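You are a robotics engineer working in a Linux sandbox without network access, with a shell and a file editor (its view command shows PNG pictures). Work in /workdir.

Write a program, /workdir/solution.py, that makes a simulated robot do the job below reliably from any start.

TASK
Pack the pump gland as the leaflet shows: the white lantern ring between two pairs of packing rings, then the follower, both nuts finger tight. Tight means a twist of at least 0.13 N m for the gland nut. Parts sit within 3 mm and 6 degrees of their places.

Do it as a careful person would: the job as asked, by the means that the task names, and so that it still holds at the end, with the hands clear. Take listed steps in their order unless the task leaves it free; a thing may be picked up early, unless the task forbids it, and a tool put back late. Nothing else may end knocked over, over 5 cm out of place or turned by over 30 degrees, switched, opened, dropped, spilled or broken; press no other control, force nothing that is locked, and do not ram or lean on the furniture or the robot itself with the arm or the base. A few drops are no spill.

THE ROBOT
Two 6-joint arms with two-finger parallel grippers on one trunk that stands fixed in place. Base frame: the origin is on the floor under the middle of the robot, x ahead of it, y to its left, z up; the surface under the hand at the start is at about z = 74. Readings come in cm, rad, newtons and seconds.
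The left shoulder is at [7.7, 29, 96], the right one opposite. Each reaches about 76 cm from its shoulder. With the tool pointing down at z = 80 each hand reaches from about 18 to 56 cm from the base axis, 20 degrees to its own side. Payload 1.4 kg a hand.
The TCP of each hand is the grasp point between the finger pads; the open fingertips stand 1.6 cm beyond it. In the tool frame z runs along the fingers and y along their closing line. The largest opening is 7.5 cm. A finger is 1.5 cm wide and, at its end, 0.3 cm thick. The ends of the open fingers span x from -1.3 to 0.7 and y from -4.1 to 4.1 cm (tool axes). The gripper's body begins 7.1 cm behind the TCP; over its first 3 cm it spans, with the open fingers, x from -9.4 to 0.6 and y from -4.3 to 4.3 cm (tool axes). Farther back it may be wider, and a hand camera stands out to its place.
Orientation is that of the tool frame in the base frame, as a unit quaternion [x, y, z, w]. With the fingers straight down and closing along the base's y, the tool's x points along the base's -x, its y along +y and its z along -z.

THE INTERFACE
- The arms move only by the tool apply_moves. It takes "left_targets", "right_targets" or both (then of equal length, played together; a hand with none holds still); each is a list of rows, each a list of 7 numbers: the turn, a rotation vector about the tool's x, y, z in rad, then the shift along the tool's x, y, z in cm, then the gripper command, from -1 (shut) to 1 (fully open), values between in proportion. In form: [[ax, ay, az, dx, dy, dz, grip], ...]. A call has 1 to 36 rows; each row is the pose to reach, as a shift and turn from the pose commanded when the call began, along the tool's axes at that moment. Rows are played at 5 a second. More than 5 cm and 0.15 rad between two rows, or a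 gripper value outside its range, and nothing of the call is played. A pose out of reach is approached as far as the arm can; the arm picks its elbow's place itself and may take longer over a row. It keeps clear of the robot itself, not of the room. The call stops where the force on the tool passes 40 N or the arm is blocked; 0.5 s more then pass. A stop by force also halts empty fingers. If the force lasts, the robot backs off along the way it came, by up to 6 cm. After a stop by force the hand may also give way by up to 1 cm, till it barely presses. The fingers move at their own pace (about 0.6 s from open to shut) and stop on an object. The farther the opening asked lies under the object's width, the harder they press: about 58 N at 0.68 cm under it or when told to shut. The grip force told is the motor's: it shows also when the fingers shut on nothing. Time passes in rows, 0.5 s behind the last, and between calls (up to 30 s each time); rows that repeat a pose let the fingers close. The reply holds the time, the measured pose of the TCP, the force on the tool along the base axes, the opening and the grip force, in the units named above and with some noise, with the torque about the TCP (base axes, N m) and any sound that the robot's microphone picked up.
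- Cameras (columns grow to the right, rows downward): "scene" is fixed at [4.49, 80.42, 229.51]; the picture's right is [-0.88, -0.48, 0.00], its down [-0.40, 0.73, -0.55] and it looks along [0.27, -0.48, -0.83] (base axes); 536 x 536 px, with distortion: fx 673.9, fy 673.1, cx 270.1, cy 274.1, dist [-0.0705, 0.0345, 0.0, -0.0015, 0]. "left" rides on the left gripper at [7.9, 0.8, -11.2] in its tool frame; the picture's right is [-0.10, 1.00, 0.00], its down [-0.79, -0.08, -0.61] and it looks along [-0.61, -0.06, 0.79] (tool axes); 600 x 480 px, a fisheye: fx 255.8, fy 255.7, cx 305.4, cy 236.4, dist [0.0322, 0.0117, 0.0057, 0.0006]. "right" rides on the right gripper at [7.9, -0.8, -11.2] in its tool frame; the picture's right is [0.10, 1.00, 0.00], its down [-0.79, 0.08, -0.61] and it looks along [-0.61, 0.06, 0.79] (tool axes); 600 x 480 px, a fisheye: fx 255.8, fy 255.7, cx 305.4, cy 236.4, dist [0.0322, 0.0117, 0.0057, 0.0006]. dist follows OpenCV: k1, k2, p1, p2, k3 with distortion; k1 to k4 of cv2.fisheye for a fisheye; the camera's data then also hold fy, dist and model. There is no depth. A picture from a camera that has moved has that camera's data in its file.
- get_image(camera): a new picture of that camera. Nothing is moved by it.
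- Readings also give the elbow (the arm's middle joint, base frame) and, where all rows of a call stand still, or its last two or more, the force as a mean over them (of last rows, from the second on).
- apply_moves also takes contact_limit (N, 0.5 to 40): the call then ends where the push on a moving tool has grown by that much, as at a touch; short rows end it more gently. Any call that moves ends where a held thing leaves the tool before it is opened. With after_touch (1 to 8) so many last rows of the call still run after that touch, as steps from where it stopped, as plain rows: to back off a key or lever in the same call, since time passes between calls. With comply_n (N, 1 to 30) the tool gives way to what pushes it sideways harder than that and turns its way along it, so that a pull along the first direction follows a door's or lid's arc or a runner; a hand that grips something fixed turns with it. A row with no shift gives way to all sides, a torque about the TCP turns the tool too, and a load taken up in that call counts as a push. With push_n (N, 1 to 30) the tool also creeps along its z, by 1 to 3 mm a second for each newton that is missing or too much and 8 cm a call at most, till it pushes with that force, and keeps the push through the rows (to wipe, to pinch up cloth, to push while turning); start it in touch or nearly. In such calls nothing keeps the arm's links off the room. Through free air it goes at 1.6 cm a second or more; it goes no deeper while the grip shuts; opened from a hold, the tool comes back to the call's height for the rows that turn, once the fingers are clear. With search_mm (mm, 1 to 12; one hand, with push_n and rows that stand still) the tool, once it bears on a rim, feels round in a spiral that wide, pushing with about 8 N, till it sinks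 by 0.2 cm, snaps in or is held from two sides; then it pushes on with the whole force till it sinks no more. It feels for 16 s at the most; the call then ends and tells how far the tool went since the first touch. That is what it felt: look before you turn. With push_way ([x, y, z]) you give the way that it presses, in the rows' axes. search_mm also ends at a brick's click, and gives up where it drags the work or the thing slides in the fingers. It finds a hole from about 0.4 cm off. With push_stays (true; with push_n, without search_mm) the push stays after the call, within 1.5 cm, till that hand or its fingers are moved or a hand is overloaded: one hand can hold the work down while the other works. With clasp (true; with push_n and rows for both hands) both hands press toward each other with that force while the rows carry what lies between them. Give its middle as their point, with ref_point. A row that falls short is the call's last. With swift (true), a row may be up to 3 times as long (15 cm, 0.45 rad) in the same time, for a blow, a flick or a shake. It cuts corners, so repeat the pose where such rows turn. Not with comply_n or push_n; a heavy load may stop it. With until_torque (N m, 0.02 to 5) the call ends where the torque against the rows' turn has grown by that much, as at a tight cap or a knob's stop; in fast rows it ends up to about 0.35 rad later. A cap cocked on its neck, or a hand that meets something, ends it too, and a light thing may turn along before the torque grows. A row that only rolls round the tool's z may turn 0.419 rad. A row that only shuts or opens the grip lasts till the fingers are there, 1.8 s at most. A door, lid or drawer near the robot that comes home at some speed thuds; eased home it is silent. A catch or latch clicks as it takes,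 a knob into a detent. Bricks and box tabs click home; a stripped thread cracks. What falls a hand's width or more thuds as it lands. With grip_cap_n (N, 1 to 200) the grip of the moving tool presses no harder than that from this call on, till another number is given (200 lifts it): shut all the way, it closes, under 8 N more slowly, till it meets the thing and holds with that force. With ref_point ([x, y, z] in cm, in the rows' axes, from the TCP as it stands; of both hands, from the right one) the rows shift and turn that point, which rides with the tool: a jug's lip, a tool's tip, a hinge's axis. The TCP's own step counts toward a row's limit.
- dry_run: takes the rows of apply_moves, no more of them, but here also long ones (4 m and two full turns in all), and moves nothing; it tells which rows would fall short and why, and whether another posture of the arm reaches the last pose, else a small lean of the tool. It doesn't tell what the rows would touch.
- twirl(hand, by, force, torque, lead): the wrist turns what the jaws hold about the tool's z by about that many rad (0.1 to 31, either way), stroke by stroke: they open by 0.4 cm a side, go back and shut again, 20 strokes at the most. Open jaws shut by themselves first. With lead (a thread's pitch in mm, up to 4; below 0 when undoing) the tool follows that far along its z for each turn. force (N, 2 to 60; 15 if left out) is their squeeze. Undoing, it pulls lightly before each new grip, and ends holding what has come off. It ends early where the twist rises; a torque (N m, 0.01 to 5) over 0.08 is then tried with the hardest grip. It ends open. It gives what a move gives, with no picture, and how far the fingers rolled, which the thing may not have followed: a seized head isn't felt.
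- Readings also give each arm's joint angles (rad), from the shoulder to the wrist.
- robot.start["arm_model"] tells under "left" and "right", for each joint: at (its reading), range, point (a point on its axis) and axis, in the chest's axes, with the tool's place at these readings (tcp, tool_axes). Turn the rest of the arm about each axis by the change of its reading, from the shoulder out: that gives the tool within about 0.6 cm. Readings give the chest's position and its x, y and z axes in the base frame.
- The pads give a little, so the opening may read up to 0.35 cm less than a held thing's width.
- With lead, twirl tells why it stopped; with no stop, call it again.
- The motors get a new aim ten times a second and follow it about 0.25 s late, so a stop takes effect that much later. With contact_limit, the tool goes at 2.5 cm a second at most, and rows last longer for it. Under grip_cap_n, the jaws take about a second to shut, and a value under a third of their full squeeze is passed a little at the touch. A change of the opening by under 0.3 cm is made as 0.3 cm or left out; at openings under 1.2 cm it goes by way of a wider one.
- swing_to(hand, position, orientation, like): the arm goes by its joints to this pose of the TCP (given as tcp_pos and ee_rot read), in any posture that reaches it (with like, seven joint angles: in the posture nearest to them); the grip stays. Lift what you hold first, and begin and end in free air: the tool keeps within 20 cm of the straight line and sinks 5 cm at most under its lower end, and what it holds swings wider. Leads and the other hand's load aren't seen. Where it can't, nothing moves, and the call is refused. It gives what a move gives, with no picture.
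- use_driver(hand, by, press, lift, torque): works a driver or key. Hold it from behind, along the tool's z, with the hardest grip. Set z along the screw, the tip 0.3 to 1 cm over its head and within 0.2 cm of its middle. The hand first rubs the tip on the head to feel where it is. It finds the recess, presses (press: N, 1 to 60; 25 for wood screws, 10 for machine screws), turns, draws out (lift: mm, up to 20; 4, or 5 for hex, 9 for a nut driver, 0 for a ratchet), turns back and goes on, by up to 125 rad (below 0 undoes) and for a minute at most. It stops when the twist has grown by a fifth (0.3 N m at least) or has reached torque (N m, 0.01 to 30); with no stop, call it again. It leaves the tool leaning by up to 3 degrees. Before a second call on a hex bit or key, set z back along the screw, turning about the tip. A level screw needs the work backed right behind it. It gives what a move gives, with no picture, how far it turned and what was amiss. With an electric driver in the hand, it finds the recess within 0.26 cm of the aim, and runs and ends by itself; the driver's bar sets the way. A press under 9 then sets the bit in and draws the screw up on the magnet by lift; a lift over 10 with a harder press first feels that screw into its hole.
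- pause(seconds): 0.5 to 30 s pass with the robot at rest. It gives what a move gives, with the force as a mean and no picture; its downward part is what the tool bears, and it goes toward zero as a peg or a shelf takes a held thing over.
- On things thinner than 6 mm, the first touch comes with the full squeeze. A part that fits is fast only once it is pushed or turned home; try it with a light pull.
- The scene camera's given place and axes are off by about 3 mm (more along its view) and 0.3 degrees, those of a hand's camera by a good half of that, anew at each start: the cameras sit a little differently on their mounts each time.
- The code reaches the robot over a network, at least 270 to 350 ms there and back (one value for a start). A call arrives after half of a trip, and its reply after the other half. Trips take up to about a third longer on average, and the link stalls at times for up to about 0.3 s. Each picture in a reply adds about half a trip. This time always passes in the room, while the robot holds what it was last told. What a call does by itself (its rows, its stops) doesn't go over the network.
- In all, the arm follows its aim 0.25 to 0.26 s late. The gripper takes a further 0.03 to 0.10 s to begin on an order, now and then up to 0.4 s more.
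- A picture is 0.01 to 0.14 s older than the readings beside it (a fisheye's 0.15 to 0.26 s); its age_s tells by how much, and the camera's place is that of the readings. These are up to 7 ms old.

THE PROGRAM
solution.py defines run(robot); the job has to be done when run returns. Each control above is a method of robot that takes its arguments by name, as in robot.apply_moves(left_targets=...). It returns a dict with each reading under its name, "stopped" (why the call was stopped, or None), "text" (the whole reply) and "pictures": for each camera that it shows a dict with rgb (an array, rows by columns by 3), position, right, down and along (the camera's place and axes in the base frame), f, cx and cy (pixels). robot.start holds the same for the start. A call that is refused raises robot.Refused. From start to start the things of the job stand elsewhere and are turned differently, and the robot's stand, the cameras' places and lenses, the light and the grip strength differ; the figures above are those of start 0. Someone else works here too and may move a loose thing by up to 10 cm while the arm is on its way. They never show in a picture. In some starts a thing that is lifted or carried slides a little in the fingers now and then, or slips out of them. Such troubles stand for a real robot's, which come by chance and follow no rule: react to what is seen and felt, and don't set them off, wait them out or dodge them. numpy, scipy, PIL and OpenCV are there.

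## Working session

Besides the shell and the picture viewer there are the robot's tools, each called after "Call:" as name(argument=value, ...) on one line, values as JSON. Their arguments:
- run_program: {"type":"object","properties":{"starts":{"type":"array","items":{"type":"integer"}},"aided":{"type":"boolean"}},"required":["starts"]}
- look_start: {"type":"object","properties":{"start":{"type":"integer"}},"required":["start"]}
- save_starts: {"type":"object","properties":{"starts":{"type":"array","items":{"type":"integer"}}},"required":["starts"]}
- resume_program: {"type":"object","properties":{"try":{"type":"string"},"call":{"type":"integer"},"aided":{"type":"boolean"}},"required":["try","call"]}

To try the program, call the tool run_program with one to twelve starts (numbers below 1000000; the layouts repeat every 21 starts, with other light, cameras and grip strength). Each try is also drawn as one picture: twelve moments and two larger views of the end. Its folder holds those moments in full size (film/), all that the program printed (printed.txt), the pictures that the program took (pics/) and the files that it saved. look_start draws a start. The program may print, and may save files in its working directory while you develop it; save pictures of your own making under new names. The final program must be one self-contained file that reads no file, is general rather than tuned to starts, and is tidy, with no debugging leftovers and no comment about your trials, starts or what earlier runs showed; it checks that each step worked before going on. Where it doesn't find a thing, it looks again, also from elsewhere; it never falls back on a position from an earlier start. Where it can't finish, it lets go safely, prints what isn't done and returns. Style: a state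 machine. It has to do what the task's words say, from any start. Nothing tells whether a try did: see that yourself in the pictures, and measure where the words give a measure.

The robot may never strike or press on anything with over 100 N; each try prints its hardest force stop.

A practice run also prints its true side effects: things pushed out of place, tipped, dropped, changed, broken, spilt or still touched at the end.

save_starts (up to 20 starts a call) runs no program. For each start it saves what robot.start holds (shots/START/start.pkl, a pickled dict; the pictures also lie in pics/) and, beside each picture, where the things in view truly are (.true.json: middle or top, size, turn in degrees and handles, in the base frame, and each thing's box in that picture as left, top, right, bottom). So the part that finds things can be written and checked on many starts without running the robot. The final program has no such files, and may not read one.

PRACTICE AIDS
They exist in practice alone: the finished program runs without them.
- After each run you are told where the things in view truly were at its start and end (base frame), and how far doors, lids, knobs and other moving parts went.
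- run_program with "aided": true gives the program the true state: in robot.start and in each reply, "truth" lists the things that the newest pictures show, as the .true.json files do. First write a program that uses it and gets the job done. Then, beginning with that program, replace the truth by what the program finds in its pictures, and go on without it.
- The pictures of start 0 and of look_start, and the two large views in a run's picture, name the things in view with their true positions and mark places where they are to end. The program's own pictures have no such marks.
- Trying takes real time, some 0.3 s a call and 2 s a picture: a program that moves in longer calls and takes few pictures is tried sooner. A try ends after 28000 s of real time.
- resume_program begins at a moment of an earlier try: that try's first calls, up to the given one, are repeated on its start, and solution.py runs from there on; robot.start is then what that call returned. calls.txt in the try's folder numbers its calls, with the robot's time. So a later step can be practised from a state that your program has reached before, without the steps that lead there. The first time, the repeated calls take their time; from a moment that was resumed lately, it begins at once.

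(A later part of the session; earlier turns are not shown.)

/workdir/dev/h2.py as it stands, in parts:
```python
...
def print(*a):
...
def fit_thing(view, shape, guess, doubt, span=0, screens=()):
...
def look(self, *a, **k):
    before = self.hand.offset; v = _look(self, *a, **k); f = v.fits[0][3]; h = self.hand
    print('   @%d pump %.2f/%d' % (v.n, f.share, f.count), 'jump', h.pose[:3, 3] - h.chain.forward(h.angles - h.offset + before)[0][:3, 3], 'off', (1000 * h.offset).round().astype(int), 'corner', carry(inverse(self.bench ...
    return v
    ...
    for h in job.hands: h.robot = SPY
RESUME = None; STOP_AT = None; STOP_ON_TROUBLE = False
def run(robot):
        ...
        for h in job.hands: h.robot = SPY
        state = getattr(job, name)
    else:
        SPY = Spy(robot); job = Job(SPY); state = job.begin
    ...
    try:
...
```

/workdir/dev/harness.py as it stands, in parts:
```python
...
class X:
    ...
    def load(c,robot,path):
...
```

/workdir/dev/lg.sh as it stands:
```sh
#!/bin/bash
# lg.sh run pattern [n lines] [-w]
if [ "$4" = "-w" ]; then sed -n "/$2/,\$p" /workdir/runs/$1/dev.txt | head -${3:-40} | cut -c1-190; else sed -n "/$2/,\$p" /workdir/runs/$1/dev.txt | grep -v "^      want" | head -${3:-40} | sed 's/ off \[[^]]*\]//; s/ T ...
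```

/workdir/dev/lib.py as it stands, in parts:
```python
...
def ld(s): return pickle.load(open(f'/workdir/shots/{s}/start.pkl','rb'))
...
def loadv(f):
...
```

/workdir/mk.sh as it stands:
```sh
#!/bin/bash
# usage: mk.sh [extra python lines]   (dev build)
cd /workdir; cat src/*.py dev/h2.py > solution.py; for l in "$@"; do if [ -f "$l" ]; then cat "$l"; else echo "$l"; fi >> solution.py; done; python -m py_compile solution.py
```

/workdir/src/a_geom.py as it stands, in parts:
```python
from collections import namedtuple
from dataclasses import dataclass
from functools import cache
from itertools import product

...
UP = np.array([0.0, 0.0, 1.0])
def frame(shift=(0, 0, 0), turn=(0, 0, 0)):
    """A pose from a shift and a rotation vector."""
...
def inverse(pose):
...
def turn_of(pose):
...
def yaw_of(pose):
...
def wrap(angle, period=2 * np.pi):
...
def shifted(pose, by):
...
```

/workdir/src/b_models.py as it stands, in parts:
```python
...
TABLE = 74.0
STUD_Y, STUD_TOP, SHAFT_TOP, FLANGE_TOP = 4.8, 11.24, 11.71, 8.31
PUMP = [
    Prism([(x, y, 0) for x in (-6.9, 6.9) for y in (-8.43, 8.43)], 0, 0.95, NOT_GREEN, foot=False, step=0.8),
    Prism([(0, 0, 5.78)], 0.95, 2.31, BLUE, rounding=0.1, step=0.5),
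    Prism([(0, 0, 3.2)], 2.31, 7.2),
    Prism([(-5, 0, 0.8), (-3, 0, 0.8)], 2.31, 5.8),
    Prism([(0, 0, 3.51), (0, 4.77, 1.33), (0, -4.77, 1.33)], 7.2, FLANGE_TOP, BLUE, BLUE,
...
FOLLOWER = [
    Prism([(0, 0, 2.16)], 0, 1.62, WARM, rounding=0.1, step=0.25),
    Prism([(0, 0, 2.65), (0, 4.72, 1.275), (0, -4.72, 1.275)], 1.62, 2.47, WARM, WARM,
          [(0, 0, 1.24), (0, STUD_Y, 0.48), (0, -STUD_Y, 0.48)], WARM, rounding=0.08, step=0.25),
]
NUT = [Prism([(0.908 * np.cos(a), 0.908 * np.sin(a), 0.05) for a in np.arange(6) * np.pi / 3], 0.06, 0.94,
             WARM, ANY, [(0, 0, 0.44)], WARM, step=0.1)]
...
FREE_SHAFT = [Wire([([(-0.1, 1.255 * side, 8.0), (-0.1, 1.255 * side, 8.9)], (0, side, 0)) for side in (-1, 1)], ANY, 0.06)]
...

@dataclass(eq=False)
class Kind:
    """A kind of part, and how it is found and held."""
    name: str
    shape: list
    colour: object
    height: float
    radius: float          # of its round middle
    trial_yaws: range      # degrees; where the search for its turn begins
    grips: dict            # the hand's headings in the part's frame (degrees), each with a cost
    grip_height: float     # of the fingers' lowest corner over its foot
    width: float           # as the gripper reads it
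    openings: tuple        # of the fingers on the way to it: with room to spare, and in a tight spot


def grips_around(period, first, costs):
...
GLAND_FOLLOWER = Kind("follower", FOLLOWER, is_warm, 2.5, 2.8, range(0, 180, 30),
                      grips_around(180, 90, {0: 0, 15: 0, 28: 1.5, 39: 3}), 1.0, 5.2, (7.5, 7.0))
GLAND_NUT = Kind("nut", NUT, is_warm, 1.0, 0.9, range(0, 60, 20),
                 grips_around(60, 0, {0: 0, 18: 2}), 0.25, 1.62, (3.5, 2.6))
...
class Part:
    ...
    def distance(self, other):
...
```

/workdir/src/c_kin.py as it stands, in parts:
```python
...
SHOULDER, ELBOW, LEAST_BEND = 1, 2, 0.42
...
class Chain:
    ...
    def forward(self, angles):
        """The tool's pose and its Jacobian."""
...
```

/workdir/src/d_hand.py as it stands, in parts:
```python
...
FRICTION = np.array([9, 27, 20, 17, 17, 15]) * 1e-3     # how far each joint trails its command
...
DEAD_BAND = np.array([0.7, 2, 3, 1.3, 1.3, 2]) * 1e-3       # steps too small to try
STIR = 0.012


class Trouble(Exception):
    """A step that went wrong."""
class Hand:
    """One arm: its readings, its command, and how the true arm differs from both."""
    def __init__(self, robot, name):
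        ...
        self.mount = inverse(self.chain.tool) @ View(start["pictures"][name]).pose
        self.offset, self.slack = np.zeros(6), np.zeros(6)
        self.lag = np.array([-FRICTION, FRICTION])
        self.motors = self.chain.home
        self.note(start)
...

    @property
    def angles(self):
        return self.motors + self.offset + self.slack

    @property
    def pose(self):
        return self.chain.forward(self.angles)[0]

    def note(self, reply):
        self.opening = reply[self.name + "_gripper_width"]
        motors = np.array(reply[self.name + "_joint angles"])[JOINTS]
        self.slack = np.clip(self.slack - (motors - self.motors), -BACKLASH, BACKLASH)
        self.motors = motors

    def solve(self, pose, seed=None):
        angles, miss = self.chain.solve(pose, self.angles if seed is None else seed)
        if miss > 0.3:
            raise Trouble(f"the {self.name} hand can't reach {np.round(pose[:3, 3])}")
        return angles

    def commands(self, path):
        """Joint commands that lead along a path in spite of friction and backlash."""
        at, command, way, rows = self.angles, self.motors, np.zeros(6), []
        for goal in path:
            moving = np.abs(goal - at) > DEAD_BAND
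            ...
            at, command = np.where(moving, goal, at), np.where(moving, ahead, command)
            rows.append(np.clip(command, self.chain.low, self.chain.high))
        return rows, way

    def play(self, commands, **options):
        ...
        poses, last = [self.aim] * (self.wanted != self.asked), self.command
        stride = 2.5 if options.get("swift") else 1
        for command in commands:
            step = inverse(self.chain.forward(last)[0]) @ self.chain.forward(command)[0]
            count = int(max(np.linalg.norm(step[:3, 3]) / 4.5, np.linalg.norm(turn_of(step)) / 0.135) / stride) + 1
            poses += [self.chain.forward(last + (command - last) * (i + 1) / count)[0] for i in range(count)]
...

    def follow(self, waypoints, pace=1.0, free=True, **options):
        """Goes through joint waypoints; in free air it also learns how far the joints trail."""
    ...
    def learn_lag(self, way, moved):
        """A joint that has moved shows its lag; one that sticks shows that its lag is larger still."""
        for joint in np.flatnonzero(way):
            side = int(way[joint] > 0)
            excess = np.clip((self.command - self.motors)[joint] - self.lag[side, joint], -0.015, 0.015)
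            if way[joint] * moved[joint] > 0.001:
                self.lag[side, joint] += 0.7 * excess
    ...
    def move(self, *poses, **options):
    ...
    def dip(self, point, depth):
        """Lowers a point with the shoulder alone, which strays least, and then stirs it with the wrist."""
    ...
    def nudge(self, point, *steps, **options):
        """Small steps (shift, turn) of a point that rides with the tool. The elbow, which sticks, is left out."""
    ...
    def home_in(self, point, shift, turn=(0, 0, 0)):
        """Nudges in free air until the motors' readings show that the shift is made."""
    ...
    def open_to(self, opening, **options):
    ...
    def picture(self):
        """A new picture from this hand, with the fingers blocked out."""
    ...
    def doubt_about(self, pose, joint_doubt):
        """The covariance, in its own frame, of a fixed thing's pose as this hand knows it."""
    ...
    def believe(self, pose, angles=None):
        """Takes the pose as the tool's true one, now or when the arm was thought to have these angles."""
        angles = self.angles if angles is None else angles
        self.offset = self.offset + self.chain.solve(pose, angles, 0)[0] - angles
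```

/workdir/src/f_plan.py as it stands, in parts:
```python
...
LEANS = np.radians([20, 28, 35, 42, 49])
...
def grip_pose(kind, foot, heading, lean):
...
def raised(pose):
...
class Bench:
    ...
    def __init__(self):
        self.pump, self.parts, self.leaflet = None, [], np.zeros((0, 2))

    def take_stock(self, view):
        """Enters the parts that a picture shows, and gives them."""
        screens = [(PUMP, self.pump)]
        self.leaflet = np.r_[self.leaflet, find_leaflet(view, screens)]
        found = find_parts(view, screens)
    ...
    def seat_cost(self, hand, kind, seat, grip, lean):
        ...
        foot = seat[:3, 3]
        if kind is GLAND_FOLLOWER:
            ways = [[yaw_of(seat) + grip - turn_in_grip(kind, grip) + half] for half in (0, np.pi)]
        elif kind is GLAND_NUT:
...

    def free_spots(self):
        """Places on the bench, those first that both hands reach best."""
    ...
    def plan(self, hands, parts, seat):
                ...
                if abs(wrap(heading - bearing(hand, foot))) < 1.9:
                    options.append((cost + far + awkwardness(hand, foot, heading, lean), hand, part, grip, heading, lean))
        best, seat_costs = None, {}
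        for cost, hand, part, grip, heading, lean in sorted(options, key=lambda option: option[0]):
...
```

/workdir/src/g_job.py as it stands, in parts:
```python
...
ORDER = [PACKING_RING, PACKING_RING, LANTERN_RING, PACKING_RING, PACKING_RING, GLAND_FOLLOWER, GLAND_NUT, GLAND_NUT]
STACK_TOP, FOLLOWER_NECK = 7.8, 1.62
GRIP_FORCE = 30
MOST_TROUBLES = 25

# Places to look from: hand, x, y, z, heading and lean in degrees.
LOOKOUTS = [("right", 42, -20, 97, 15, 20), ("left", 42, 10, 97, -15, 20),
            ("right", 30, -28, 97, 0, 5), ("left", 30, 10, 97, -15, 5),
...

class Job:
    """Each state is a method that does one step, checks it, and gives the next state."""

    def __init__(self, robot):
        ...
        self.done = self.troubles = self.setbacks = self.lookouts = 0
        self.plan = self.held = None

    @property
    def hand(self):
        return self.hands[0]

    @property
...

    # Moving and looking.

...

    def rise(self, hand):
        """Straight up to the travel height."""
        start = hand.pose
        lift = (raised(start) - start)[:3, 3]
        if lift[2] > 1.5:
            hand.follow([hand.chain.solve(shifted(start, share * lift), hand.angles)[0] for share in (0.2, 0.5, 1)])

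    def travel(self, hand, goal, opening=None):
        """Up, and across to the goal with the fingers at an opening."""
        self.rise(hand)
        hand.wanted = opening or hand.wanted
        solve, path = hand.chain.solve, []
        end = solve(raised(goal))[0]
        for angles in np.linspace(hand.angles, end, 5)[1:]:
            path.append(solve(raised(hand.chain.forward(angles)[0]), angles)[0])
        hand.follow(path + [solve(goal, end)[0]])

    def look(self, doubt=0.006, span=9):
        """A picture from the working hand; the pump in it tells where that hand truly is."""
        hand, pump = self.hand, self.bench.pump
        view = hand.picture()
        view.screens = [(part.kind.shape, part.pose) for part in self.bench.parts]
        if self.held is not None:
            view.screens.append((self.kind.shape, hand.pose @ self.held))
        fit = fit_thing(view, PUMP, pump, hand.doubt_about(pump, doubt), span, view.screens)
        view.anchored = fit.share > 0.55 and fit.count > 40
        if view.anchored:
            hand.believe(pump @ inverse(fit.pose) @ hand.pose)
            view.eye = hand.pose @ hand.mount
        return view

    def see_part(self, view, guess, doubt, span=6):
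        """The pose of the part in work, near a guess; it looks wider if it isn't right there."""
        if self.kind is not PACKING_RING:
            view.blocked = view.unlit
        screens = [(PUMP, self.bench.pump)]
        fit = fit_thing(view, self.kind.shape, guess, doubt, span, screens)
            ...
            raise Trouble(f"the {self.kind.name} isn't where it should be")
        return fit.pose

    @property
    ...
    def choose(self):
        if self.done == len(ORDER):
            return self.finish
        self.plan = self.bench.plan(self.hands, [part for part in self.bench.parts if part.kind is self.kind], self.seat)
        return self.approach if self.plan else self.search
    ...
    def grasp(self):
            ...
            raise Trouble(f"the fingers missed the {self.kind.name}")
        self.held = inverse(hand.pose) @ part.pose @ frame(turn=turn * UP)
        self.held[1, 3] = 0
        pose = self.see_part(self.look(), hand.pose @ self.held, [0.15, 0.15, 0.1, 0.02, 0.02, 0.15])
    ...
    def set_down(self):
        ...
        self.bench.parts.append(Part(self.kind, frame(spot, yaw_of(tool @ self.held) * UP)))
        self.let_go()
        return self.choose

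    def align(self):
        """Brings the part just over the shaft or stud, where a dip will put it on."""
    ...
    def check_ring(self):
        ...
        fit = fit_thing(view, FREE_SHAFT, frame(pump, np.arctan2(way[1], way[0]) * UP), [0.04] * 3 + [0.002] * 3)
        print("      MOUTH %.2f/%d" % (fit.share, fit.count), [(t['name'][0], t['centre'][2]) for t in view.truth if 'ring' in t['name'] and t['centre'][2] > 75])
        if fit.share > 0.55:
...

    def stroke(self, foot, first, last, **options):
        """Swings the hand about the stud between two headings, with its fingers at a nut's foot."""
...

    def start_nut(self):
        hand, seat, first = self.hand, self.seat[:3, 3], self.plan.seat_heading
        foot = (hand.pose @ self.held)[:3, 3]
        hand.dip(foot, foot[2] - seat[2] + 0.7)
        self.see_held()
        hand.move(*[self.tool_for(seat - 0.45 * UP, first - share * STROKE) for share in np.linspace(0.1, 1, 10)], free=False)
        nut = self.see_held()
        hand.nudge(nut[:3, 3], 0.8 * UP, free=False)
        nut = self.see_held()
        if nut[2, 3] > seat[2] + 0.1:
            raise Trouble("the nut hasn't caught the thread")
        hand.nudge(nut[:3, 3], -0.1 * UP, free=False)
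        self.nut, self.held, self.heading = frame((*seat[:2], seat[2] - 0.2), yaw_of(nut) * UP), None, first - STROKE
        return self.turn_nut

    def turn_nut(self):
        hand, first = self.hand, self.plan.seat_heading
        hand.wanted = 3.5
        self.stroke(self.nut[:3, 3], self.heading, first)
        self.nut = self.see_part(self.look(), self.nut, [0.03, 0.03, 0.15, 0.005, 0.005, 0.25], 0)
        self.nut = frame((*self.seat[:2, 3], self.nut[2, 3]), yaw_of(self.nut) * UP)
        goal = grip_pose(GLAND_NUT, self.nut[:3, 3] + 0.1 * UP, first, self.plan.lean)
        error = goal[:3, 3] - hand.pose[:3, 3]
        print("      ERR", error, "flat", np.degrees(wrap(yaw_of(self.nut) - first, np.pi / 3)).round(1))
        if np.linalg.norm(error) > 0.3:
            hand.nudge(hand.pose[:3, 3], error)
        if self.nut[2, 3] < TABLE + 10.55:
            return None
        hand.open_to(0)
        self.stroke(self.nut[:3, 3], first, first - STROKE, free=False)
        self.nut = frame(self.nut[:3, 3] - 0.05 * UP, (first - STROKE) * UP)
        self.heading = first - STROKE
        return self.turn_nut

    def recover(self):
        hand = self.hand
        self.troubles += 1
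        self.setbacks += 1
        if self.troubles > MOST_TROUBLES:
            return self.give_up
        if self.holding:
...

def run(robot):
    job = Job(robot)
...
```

```bash
cd /workdir; cp -r src tmp/src_015; python - <<'E'
import re
def sub(f,a,b,n=1):
    s=open(f).read(); assert s.count(a)>=1,(f,a); assert n!=1 or s.count(a)==1,(f,a,s.count(a)); open(f,'w').write(s.replace(a,b))
f='src/d_hand.py'
sub(f,"STIR = 0.012\n","SAG = 1.6e-4                                            # how far a joint yields for each N cm of load\nSTIR = 0.012\n")
sub(f,"""        self.offset, self.slack = np.zeros(6), np.zeros(6)
        self.lag = np.array([-FRICTION, FRICTION])
""","""        self.offset, self.slack, self.offsets_seen = np.zeros(6), np.zeros(6), []
        self.lag, self.load = np.array([-FRICTION, FRICTION]), 0.0
""")
sub(f,"""    def note(self, reply):
        self.opening = reply[self.name + "_gripper_width"]
""","""    @property
    def heading(self):
        return wrap(yaw_of(self.pose) - np.pi)

    def note(self, reply):
        self.opening, self.twist = reply[self.name + "_gripper_width"], reply[self.name + "_wrist_torque"][2]
""")
sub(f,"""    def commands(self, path):
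        \"\"\"Joint commands that lead along a path in spite of friction and backlash.\"\"\"
        at, command, way, rows = self.angles, self.motors, np.zeros(6), []
""","""    def sag(self, angles):
        return SAG * self.load * self.chain.forward(angles)[1][2]

    def commands(self, path):
        \"\"\"Joint commands that lead along a path in spite of friction, backlash and load.\"\"\"
        at, command, way, rows = self.angles, self.motors, np.zeros(6), []
""")
sub(f,"rows.append(np.clip(command, self.chain.low, self.chain.high))","rows.append(np.clip(command + self.sag(goal), self.chain.low, self.chain.high))")
sub(f,"""        for joint in np.flatnonzero(way):
            side = int(way[joint] > 0)
            excess = np.clip((self.command - self.motors)[joint] - self.lag[side, joint], -0.015, 0.015)
""","""        trail = self.command - self.sag(self.angles) - self.motors
        for joint in np.flatnonzero(way):
            side = int(way[joint] > 0)
            excess = np.clip(trail[joint] - self.lag[side, joint], -0.015, 0.015)
""")
sub(f,"""        stride = 2.5 if options.get("swift") else 1
""","")
sub(f,"np.linalg.norm(turn_of(step)) / 0.135) / stride) + 1","np.linalg.norm(turn_of(step)) / 0.135)) + 1")
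sub(f,"""        self.offset = self.offset + self.chain.solve(pose, angles, 0)[0] - angles
""","""        self.offset = self.offset + self.chain.solve(pose, angles, 0)[0] - angles
        self.offsets_seen.insert(0, (angles, self.offset))

    def expect(self, angles):
        \"\"\"Takes up the joint offsets that were seen in the posture most like this one.\"\"\"
        if self.offsets_seen:
            self.offset = min(self.offsets_seen, key=lambda seen: np.linalg.norm(seen[0] - angles))[1]
""")
f='src/b_models.py'
sub(f,"""in a tight spot
""","""in a tight spot
    weight: float = 0.0    # N, where it matters to the arm
""")
sub(f,"1.0, 5.2, (7.5, 7.0))","1.0, 5.2, (7.5, 7.0), 3.7)")
f='src/f_plan.py'
sub(f,"""        self.pump, self.parts, self.leaflet = None, [], np.zeros((0, 2))
""","""        self.pump, self.parts, self.leaflet = None, [], np.zeros((0, 2))
        self.fitted, self.failed = [], []
""")
sub(f,"screens = [(PUMP, self.pump)]\n        self.leaflet","screens = [(PUMP, self.pump)] + self.fitted\n        self.leaflet")
sub(f,"""        if kind is GLAND_FOLLOWER:
            ways =""","""        if kind is GLAND_FOLLOWER and lean == LEANS[-1]:
            return RELAY_COST, None
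        if kind is GLAND_FOLLOWER:
            ways =""")
sub(f,"""                    options.append((cost + far + awkwardness(hand, foot, heading, lean), hand, part, grip, heading, lean))
""","""                    cost += far + awkwardness(hand, foot, heading, lean) + self.letdowns(hand, part, heading, lean)
                    options.append((cost, hand, part, grip, heading, lean))
""")
sub(f,"""    def free_spots(self):""","""    def letdowns(self, hand, part, heading, lean):
        \"\"\"A cost for each failed try that was much like this one.\"\"\"
        return sum((1 + (plan.lean == lean) + (abs(wrap(plan.heading - heading)) < 0.3))
                   for plan in self.failed if plan.hand is hand and plan.part.distance(part) < 2)

    def free_spots(self):""")
E
python - <<'E'
s=open('/workdir/src/g_job.py').read()
def sub(a,b):
    global s
    assert s.count(a)==1,(a,s.count(a)); s=s.replace(a,b)
def between(a,b,new):
    global s
    i=s.index(a); j=s.index(b,i); s=s[:i]+new+s[j:]
sub("""STACK_TOP, FOLLOWER_NECK = 7.8, 1.62
GRIP_FORCE = 30
""","""STACK_TOP, FOLLOWER_NECK, NUT_DOWN = 7.8, 1.62, 10.43
GRIP_FORCE, FIRM_GRIP_FORCE = 30, 60
TIGHT = 0.22                               # N m over the arm's own friction
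TIGHTENING_STEP = np.radians(10)
EASY_BEND = 0.7
""")
sub("""class Job:
""","""@dataclass
class Nut:
    \"\"\"A nut that has been put on a stud.\"\"\"
    plan: Plan
    pose: np.ndarray
    drag: float = 0.0      # the twist that the arm reads while the nut still runs free
    turned: float = 0.0    # since the hand came to it


class Job:
""")
sub("""        self.plan = self.held = None

""","""        self.plan = self.held = None
        self.nuts, self.to_tighten, self.rounds = {}, [-1, 1], 0

""")
between("    @property\n    def kind(self):","    # Moving and looking.",'''    @property
    def all_on(self):
        return self.done == len(ORDER)

    @property
    def kind(self):
        return GLAND_NUT if self.all_on else ORDER[self.done]

    @property
    def side(self):
        """Which stud is in work."""
        return self.to_tighten[0] if self.all_on else 1 if self.done < len(ORDER) - 1 else -1

    @property
    def nut(self):
        return self.nuts.get(self.side)

    @property
    def seat(self):
        """Where the part in work goes on: the top of the shaft or of a stud."""
        return self.bench.pump @ frame((0, STUD_Y * self.side, STUD_TOP) if self.kind is GLAND_NUT else SHAFT_TOP * UP)

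''')
between("    def rise(self, hand):","    def see_part(",'''    def rise(self, hand):
        """Straight up to the travel height."""
        start, bend = hand.pose, min(EASY_BEND, hand.angles[ELBOW])
        lift = (raised(start) - start)[:3, 3]
        if lift[2] > 1.5:
            hand.follow([hand.chain.solve(shifted(start, share * lift), hand.angles, bend)[0] for share in (0.2, 0.5, 1)])

    def travel(self, hand, goal, opening=None):
        """Up, and across to the goal with the fingers at an opening."""
        self.rise(hand)
        hand.wanted = opening or hand.wanted
        solve, path = partial(hand.chain.solve, bend=EASY_BEND), []
        end = solve(raised(goal))[0]
        if np.linalg.norm((goal - hand.pose)[:2, 3]) > 8:
            hand.expect(end)
        for angles in np.linspace(hand.angles, end, 5)[1:]:
            path.append(solve(raised(hand.chain.forward(angles)[0]), angles)[0])
        hand.follow(path + [solve(goal, end)[0]])

    def look(self, doubt=0.006, span=9):
        """A picture from the working hand; the pump in it tells where that hand truly is."""
        hand, pump = self.hand, self.bench.pump
        view = hand.picture()
        screens = self.bench.fitted + [(part.kind.shape, part.pose) for part in self.bench.parts]
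        screens += [(NUT, nut.pose) for nut in self.nuts.values()]
        if self.held is not None:
            screens.append((self.kind.shape, hand.pose @ self.held))
        for doubt, span, enough in ((doubt, span, 0.55), (0.03, 40, 0.68)):
            fit = fit_thing(view, PUMP, pump, hand.doubt_about(pump, doubt), span, screens)
            if fit.share > enough and fit.count > 40:
                hand.believe(pump @ inverse(fit.pose) @ hand.pose)
                view.eye, view.anchored = hand.pose @ hand.mount, True
                break
        return view

''')
sub("""        self.held = None

    def next_part(self):
        self.done += 1
        self.lookouts = self.setbacks = 0
""","""        self.held, self.hand.load = None, 0.0

    def next_part(self):
        self.done += 1
        self.lookouts = self.setbacks = 0
        self.bench.failed = []
""")
sub("""        if self.done == len(ORDER):
            return self.finish
""","""        if self.all_on:
            return self.reach_nut
""")
sub("""        self.held = inverse(hand.pose) @ part.pose @ frame(turn=turn * UP)
""","""        self.held, hand.load = inverse(hand.pose) @ part.pose @ frame(turn=turn * UP), self.kind.weight
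""")
i=s.index('        print("      MOUTH'); s=s[:i]+s[s.index('\n',i)+1:]
sub("""                self.let_go()
                return self.next_part()
""","""                self.let_go()
                self.bench.fitted = [(FOLLOWER, self.bench.pump @ frame(STACK_TOP * UP))]
                return self.next_part()
""")
between("    def stroke(self","def run(robot):",'''    def start_nut(self):
        """Sets the nut on the stud, turns it, and tries with a light pull whether it has caught."""
        hand, seat, first = self.hand, self.seat[:3, 3], self.plan.seat_heading
        self.nuts[self.side] = Nut(self.plan, frame(seat - 0.2 * UP, (first - STROKE) * UP))
        foot = (hand.pose @ self.held)[:3, 3]
        hand.dip(foot, foot[2] - seat[2] + 0.7)
        self.see_held()
        hand.move(*[self.tool_for(seat - 0.45 * UP, first - share * STROKE) for share in np.linspace(0.1, 1, 10)], free=False)
        hand.nudge(self.see_held()[:3, 3], 0.8 * UP, free=False)
        foot = self.see_held()[:3, 3]
        if foot[2] > seat[2] + 0.1:
            raise Trouble("the nut hasn't caught the thread")
        hand.nudge(foot, -0.1 * UP, free=False)
        self.held = None
        return self.grip_nut

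    def at_nut(self, heading, rise=0.0):
        return grip_pose(GLAND_NUT, self.nut.pose[:3, 3] + rise * UP, heading, self.plan.lean)

    def flats_heading(self):
        """The heading nearest to the start of a stroke at which the fingers meet two flats of the nut."""
        middle = self.plan.seat_heading - 0.3
        return middle + wrap(yaw_of(self.nut.pose) - middle, np.pi / 3)

    def swing(self, heading, **options):
        """Swings the hand about the nut on the stud."""
        way = heading - self.hand.heading
        shares = np.linspace(1, 0, 2 + int(abs(way) / 0.235))[1:]
        self.hand.move(*[self.at_nut(heading - share * way) for share in shares], **options)

    def note_nut(self, seen):
        self.nut.pose = frame((*self.seat[:2, 3], seen[2, 3]), yaw_of(seen) * UP)

    def reach_nut(self):
        """Brings the open fingers to the nut on a stud, if one is there."""
        self.plan, self.nut.turned = self.nut.plan, 0.0
        self.use(self.plan.hand)
        self.travel(self.hand, self.at_nut(self.flats_heading(), 3), GLAND_NUT.openings[0])
        view = self.look()
        fits = [fit_thing(view, NUT, self.nut.pose @ frame(rise * UP, yaw * UP), [0.03, 0.03, 0.2, 0.005, 0.005, 0.2],
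                          0, [(PUMP, self.bench.pump)]) for rise in (0, 0.25) for yaw in np.radians([0, 20, 40])]
        fit = max(fits, key=lambda fit: fit.share)
        if fit.share < 0.55:
            if not self.all_on:
                del self.nuts[self.side]
            raise Trouble("no nut is seen on the stud")
        self.note_nut(fit.pose)
        self.hand.move(*[self.at_nut(self.flats_heading(), rise) for rise in (2, 0.2)], pace=0.25)
        return self.grip_nut

    def grip_nut(self):
        """Swings the open fingers back to the start of a stroke and shuts them on the nut."""
        hand, nut = self.hand, self.nut
        hand.wanted = GLAND_NUT.openings[0]
        self.swing(self.flats_heading())
        for _ in range(4):
            self.note_nut(self.see_part(self.look(), nut.pose, [0.03, 0.03, 0.15, 0.005, 0.005, 0.25], 0))
            if not self.all_on and nut.pose[2, 3] < TABLE + NUT_DOWN:
                return self.next_part()
            goal = self.at_nut(self.flats_heading())
            error = (goal - hand.pose)[:3, 3]
            if abs(self.flats_heading() - hand.heading) > 0.14:
                self.swing(self.flats_heading())
                continue
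            if np.linalg.norm(error) > (0.15 if self.all_on else 0.3):
                hand.home_in(hand.pose[:3, 3], error)
            if np.linalg.norm(error) < 0.6:
                break
        hand.open_to(0, grip_cap_n=FIRM_GRIP_FORCE if self.all_on else GRIP_FORCE)
        if not 0.9 < hand.opening / GLAND_NUT.width < 1.25:
            raise Trouble("the fingers missed the nut on the stud")
        return self.tighten_nut if self.all_on else self.run_nut_down

    def turn_nut(self, heading):
        before = self.hand.heading
        self.swing(heading, free=False)
        turn = before - self.hand.heading
        self.nut.pose = frame(self.nut.pose[:3, 3] - PITCH * turn / (2 * np.pi) * UP, self.hand.heading * UP)
        self.nut.turned += turn

    def run_nut_down(self):
        """One stroke. Neither nut is tightened before both are down, or the follower would tilt."""
        self.turn_nut(self.plan.seat_heading - STROKE)
        self.nut.drag += 0.4 * (self.hand.twist - self.nut.drag)
        return self.grip_nut if self.nut.turned < MOST_TURNS else self.give_up

    def tighten_nut(self):
        """One stroke in short steps, which ends where the twist has risen enough."""
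        hand, nut = self.hand, self.nut
        for heading in np.arange(hand.heading, self.plan.seat_heading - STROKE, -TIGHTENING_STEP)[1:]:
            self.turn_nut(heading)
            if hand.twist - nut.drag > TIGHT:
                return self.leave_nut
        return self.grip_nut if nut.turned < MOST_TURNS else self.give_up

    def leave_nut(self):
        """A nut that still turned may have eased the other one, which is then tried again."""
        self.swing(self.hand.heading, free=False)
        self.hand.open_to(GLAND_NUT.openings[0])
        moved, side = self.nut.turned > 0.5, self.to_tighten.pop(0)
        self.rounds += 1
        if moved and not self.to_tighten and self.rounds < 5:
            self.to_tighten.append(-side)
        return self.reach_nut if self.to_tighten else self.withdraw

    def recover(self):
        hand = self.hand
        self.troubles += 1
        self.setbacks += 1
        if self.troubles > MOST_TROUBLES:
            return self.give_up
        if self.holding:
            return self.align if self.setbacks % 3 else self.set_down
        self.held, hand.load = None, 0.0
        hand.wanted = max(hand.opening, self.kind.openings[1])
        if self.kind is GLAND_NUT and self.nut:
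            hand.open_to(GLAND_NUT.openings[0])
            return self.reach_nut
        self.rise(hand)
        if self.bench.pump is None:
            return self.locate_pump
        if self.plan:
            self.bench.forget(self.plan.part)
            self.bench.failed.append(self.plan)
        self.bench.take_stock(self.look(0.012, 14))
        return self.choose

    def give_up(self):
        print("Not done:", ", ".join([kind.name for kind in ORDER[self.done:]] + ["tightening the nuts"]))
        if self.holding:
            with suppress(Trouble, self.hand.robot.Refused):
                self.set_down()
        with suppress(Trouble, self.hand.robot.Refused):
            self.let_go()
        return self.withdraw

    def withdraw(self):
        with suppress(Trouble, self.hand.robot.Refused):
            self.park(self.hand)
        return None


''')
sub("MOST_TROUBLES = 25\n","MOST_TROUBLES = 25\nMOST_TURNS = 12 * 2 * np.pi\nPITCH = 0.15\n")
open('/workdir/src/g_job.py','w').write(s)
s=open('/workdir/src/a_geom.py').read()
sub("from dataclasses import dataclass\nfrom functools import cache\n","from contextlib import suppress\nfrom dataclasses import dataclass\nfrom functools import cache, partial\n")
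open('/workdir/src/a_geom.py','w').write(s)
E
cd /workdir; python - <<'E'
s=open('dev/h2.py').read()
s=s.replace("f = v.fits[0][3]; h = self.hand","f = v.fits[-1 if v.anchored else 0][3]; h = self.hand")
s=s.replace("print('   @%d pump %.2f/%d' % (v.n, f.share, f.count),","print('   @%d pump %.2f/%d%s' % (v.n, f.share, f.count, ' WIDE' * (v.anchored and len(v.fits) > 1)),")
s=s.replace("    return f\ndef show","    if shape is FREE_SHAFT: print('      MOUTH %.2f/%d' % (f.share, f.count), [(t['name'][0], t['centre'][2]) for t in view.truth if 'ring' in t['name'] and t['centre'][2] > 75])\n    return f\ndef show")
s=s.replace("        state = getattr(job, name)\n","        if PATCH: name = PATCH(job) or name\n        state = getattr(job, name)\n").replace("RESUME = None;","RESUME = PATCH = None;")
open('dev/h2.py','w').write(s)
E
cat > tmp/x_tight.py <<'E'
def PATCH(job):
    old = job.__dict__.pop('nut'); job.__dict__.pop('heading')
    job.nuts, job.to_tighten, job.rounds = {1: Nut(job.plan, old, 0.09)}, [-1, 1], 0
    job.bench.fitted, job.bench.failed = [(FOLLOWER, job.bench.pump @ frame(STACK_TOP * UP))], []
    for h in job.hands: h.load, h.offsets_seen, h.twist = 0.0, [], 0
    return 'grip_nut'
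TIGHT = 0.3
MOST_TROUBLES = 4
E
./mk.sh tmp/x_tight.py "RESUME='/workdir/runs/015_start1/s_272_turn_nut.pkl'"; python - <<'E'
exec(open('/workdir/dev/lib.py').read())
import time
# wide anchoring on the lost views of start 3
st=ld(3)
class R: start=st
for n in (178,184,190,196,202,174):
    v=loadv(f'runs/015_start3/v_{n:03d}.pkl');e=v.d['extra'];h=Hand(R,'right');h.motors=e['angles'];t=time.time()
    f=fit_thing(v,PUMP,e['pump'],h.doubt_about(e['pump'],.03),40);print(n,f.share,f.count,time.time()-t)
E
```

```text
178 0.21428571428571427 294 0.07826066017150879
184 0.7286821705426356 130 0.03938937187194824
190 0.8246153846153846 325 0.0708763599395752
196 0.8511904761904762 336 0.0675499439239502
202 0.8477611940298507 335 0.07068252563476562
174 0.4666666666666667 300 0.05295848846435547
```

```bash
cd /workdir; python - <<'E'
s=open('/workdir/src/g_job.py').read()
a="""            if not self.all_on and nut.pose[2, 3] < TABLE + NUT_DOWN:
                return self.next_part()
"""
assert a in s
s=s.replace(a,"""            if not self.all_on and nut.pose[2, 3] < TABLE + NUT_DOWN:
                self.next_part()
                return self.grip_nut if self.all_on else self.choose
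""")
open('/workdir/src/g_job.py','w').write(s)
E
./mk.sh tmp/x_tight.py "RESUME='/workdir/runs/015_start1/s_272_turn_nut.pkl'"
```

```text
(no output)
```

Call:
resume_program(try="015_start1", call=272, aided=true)

```text
start 1: the program ran to its end; ended at 921 s after 136 calls; force stops 0; side effects: none; picture: runs/018_start1/film.png
truly, at the start (base frame, cm): packing ring middle [46.4, 2.6, 74.5], turned -64.0 degrees; packing ring middle [43.0, 10.2, 74.5], turned -92.0 degrees; lantern ring middle [57.3, 14.7, 74.7], turned -71.0 degrees; packing ring middle [64.5, 12.5, 74.5], turned -74.0 degrees; packing ring middle [49.1, 21.6, 74.5], turned -57.0 degrees; gland follower middle [58.0, -32.4, 75.3], turned -116.0 degrees; gland nut middle [45.9, -23.5, 74.5], turned -65.0 degrees; gland nut middle [40.0, -39.8, 74.5], turned -52.0 degrees
truly, at the end (base frame, cm): gland follower middle [54.0, -10.0, 83.1], turned -89.0 degrees; gland nut middle [54.0, -14.8, 84.8], turned -70.0 degrees; gland nut middle [54.0, -5.2, 84.9], turned 151.0 degrees
TROUBLE grip_nut 7 335 the nut isn't where it should be
TROUBLE grip_nut 7 342 the nut isn't where it should be
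TROUBLE grip_nut 7 401 the nut isn't where it should be
TROUBLE reach_nut 7 405 no nut is seen on the stud
Not done: nut, tightening the nuts
END done 7 t 921.3 pump (array([54.06, -9.63]), np.float64(0.7))
```

```bash
cd /workdir; dev/lg.sh 018_start1 "== choose done 7" 400 | grep -v -E "^== (grip|run)|rows 2 F" | cut -c1-160 | sed 's/jump.*corner/c/' | awk 'NR<70 || NR>135'
```

```text
== choose done 7 call 290 t 608
== approach done 7 call 290 t 608
   #291 t611 r rows 6 F [-8.3, -1.9, -1.5] w 3.5 0.0  
   #292 t616 r rows 19 F [4.9, 2.9, 1.2] w 3.5 0.1  
   @293 pump 0.72/242 c [ -8.14 -13.07  16.31]
== descend done 7 call 293 t 616 right nut cost 6.4 at [ 46.04 -23.22  74.  ] head -5 lean 35 open 3.5 seat 78
   #294 t619 r rows 7 F [0.1, 0.3, 1.8] w 3.5 0.0  
   #295 t622 r rows 7 F [1.4, -1.1, 3.1] w 3.5 0.1  
   @296 pump 0.55/192 c [ -8.26 -13.42   3.02]
      part 0.98/120 [ -8.31 -13.53   0.01] tilt [-0.7  0.1] yaw 54.8 inhand [ 2.5  -0.12  4.05] TRUE [45.9, -23.5, 74.5] -65.0 0
   #297 t624 r rows 6 F [0.4, 0.8, 3.2] w 3.5 0.1  
   @298 pump 0.51/139 c [ -8.53 -13.52   0.6 ]
      part 0.93/120 [ -8.34 -13.57   0.1 ] tilt [-0.5  0. ] yaw 55.4 inhand [ 0.88 -0.03  2.12] TRUE [45.9, -23.5, 74.5] -65.0 0
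   #299 t626 r rows 4 F [-0.2, 0.6, 3.0] w 3.5 0.0  
   #300 t628 r rows 4 F [-0.1, -0.5, 2.8] w 3.5 0.1  
   #301 t630 r rows 4 F [-2.4, -0.5, 2.9] w 3.5 0.0  
   @302 pump 0.47/135 c [ -8.56 -13.53   0.38]
      part 0.94/120 [ -8.29 -13.55   0.2 ] tilt [-0.5  0. ] yaw 55.2 inhand [0.64 0.   1.91] TRUE [45.9, -23.5, 74.5] -65.0 0
== grasp done 7 call 302 t 630
   @304 pump 0.45/148 c [ -8.76 -13.57   0.23]
      part 0.88/120 [ -8.35 -13.59   0.11] tilt [-0.1  0.1] yaw 55.7 inhand [0.48 0.02 1.93] TRUE [45.9, -23.6, 74.5] -65.0 0
== align done 7 call 304 t 632
   #305 t636 r rows 9 F [0.2, 1.2, -4.9] w 1.61 30.6  
   #306 t641 r rows 20 F [0.3, 0.0, 2.1] w 1.61 30.7  
   @307 pump 0.73/199 c [ 0.2  -5.19 13.84]
      part 0.80/120 [ 0.29 -4.72 13.69] tilt [-0.5  1.3] yaw 138.5 inhand [0.44 0.02 1.99] TRUE [54.3, -14.7, 88.1] 17.0 0
   #308 t644 r rows 8 F [0.4, 0.8, 1.7] w 1.61 30.6  
   #309 t646 r rows 5 F [0.1, 1.5, 1.1] w 1.61 30.8  
   #310 t647 r rows 4 F [-0.3, 0.5, 0.3] w 1.61 30.7  
   @311 pump 0.75/189 c [-0.19 -5.35 11.8 ]
      part 0.67/120 [-0.11 -4.84 11.64] tilt [2.3 0.5] yaw 138.0 inhand [0.42 0.03 2.03] TRUE [53.9, -14.9, 86.1] 17.0 2
   #312 t650 r rows 4 F [-1.3, -0.4, -0.2] w 1.61 30.5  
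   #313 t651 r rows 4 F [0.4, 0.0, 0.2] w 1.61 30.6  
   #314 t653 r rows 4 F [1.2, 0.1, 0.2] w 1.61 30.1  
   @315 pump 0.77/188 c [-0.02 -5.32 11.83]
      part 0.71/120 [ 0.07 -4.79 11.66] tilt [2.1 0.3] yaw 137.7 inhand [0.4  0.03 2.05] TRUE [54.1, -14.9, 86.1] 17.0 2
== start_nut done 7 call 315 t 653
   #316 t657 r rows 15 F [-9.0, -2.0, 3.6] w 1.63 31.5  
   @317 pump 0.79/184 c [-0.14 -5.28 11.37]
      part 0.72/120 [-0.04 -4.71 11.18] tilt [2.4 0.6] yaw 137.7 inhand [0.38 0.03 2.08] TRUE [54.0, -14.8, 85.6] 16.0 0
   #318 t663 r rows 23 F [-8.0, -5.8, 1.3] w 1.61 30.9  
   @319 pump 0.88/160 c [-0.37 -4.45 11.23]
      part 0.75/120 [ 0.12 -4.88 11.03] tilt [ 1.5 -1. ] yaw 17.9 inhand [0.35 0.02 2.14] TRUE [54.0, -14.8, 85.6] -102.0 0
   #320 t666 r rows 5 F [11.2, 5.4, -3.2] w 1.61 30.4  
   @321 pump 0.87/165 c [-0.36 -4.46 11.21]
      part 0.78/120 [ 0.14 -4.9  11.  ] tilt [ 2.  -1.1] yaw 17.6 inhand [0.34 0.02 2.16] TRUE [54.0, -14.8, 85.6] -102.0 0
   #322 t668 r rows 4 F [2.2, 2.1, 4.3] w 1.61 31.0  
   #323 t674 r rows 24 F [-10.2, 0.2, -0.1] w 3.52 0.1  
   @324 pump 0.76/186 c [-0.09 -5.24 11.08]
      part 0.51/119 [-0.01 -4.8  11.13] tilt [0.  0.3] yaw -40.8 inhand [0.36 0.02 1.82] TRUE [54.0, -14.8, 85.6] -102.0 0
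   #325 t676 r rows 4 F [7.0, 0.2, -0.5] w 3.52 0.0  
   #326 t678 r rows 4 F [5.5, 0.5, -1.0] w 3.52 0.0  
   #327 t680 r rows 4 F [7.6, 0.1, 0.1] w 3.52 0.1  
   #329 t687 r rows 21 F [-6.8, -7.0, 0.4] w 1.61 29.9  
   #330 t692 r rows 23 F [-10.4, 0.5, -0.7] w 3.52 0.0  
   @331 pump 0.79/189 c [ 0.   -4.95 11.25]
      part 0.56/128 [ 0.   -4.82 11.1 ] tilt [0.2 0.2] yaw -44.3 inhand [0.73 0.03 1.8 ] TRUE [54.0, -14.8, 85.5] 137.0 0
   #333 t700 r rows 21 F [-7.3, -5.6, -0.2] w 1.61 29.9  
   #334 t706 r rows 23 F [-11.1, -0.3, -0.6] w 3.52 0.0  
   @335 pump 0.84/189 c [ 0.01 -4.94 11.42]
      part 0.50/119 [ 0.01 -4.8  11.05] tilt [0.1 0.2] yaw -37.4 inhand [0.85 0.03 1.98] TRUE [54.0, -14.8, 85.5] 18.0 0
TROUBLE grip_nut 7 335 the nut isn't where it should be
== recover done 7 call 335 t 706
   #336 t708 r rows 1 F [-10.2, -1.1, -1.7] w 3.52 0.0  
== reach_nut done 7 call 336 t 708
   #337 t710 r rows 6 F [-1.3, 0.2, -3.2] w 3.52 0.0  
   #338 t712 r rows 8 F [9.0, 0.6, 1.1] w 3.52 0.1  
   @339 pump 0.77/205 c [-0.34 -5.12 14.24]
   #340 t715 r rows 6 F [-0.7, -1.2, 2.5] w 3.52 0.1  
TROUBLE grip_nut 7 401 the nut isn't where it should be
== recover done 7 call 401 t 906
   #402 t908 r rows 1 F [-8.4, -0.3, -1.1] w 3.45 0.0  
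== reach_nut done 7 call 402 t 908
   #403 t910 r rows 6 F [0.0, 0.0, -3.9] w 3.45 0.0  
   #404 t912 r rows 8 F [0.4, -0.4, 2.9] w 3.45 0.1  
   @405 pump 0.76/198 c [ 0.11 -4.94 13.97]
TROUBLE reach_nut 7 405 no nut is seen on the stud
== recover done 7 call 405 t 912
== give_up done 7 call 405 t 912
Not done: nut, tightening the nuts
== withdraw done 7 call 406 t 914
   #407 t916 r rows 6 F [0.3, -0.2, -2.9] w 4.95 0.1  
   #408 t921 r rows 20 F [5.0, -2.0, 3.4] w 4.95 0.0  
END done 7 t 921.3 pump (array([54.06, -9.63]), np.float64(0.7))
```

```bash
cd /workdir; python dev/mont.py tmp/a.jpg 3 0.6 - $(ls runs/018_start1/o_{335,339,342,397,401,405}*.jpg 2>/dev/null)
```

```text
(no output)
```

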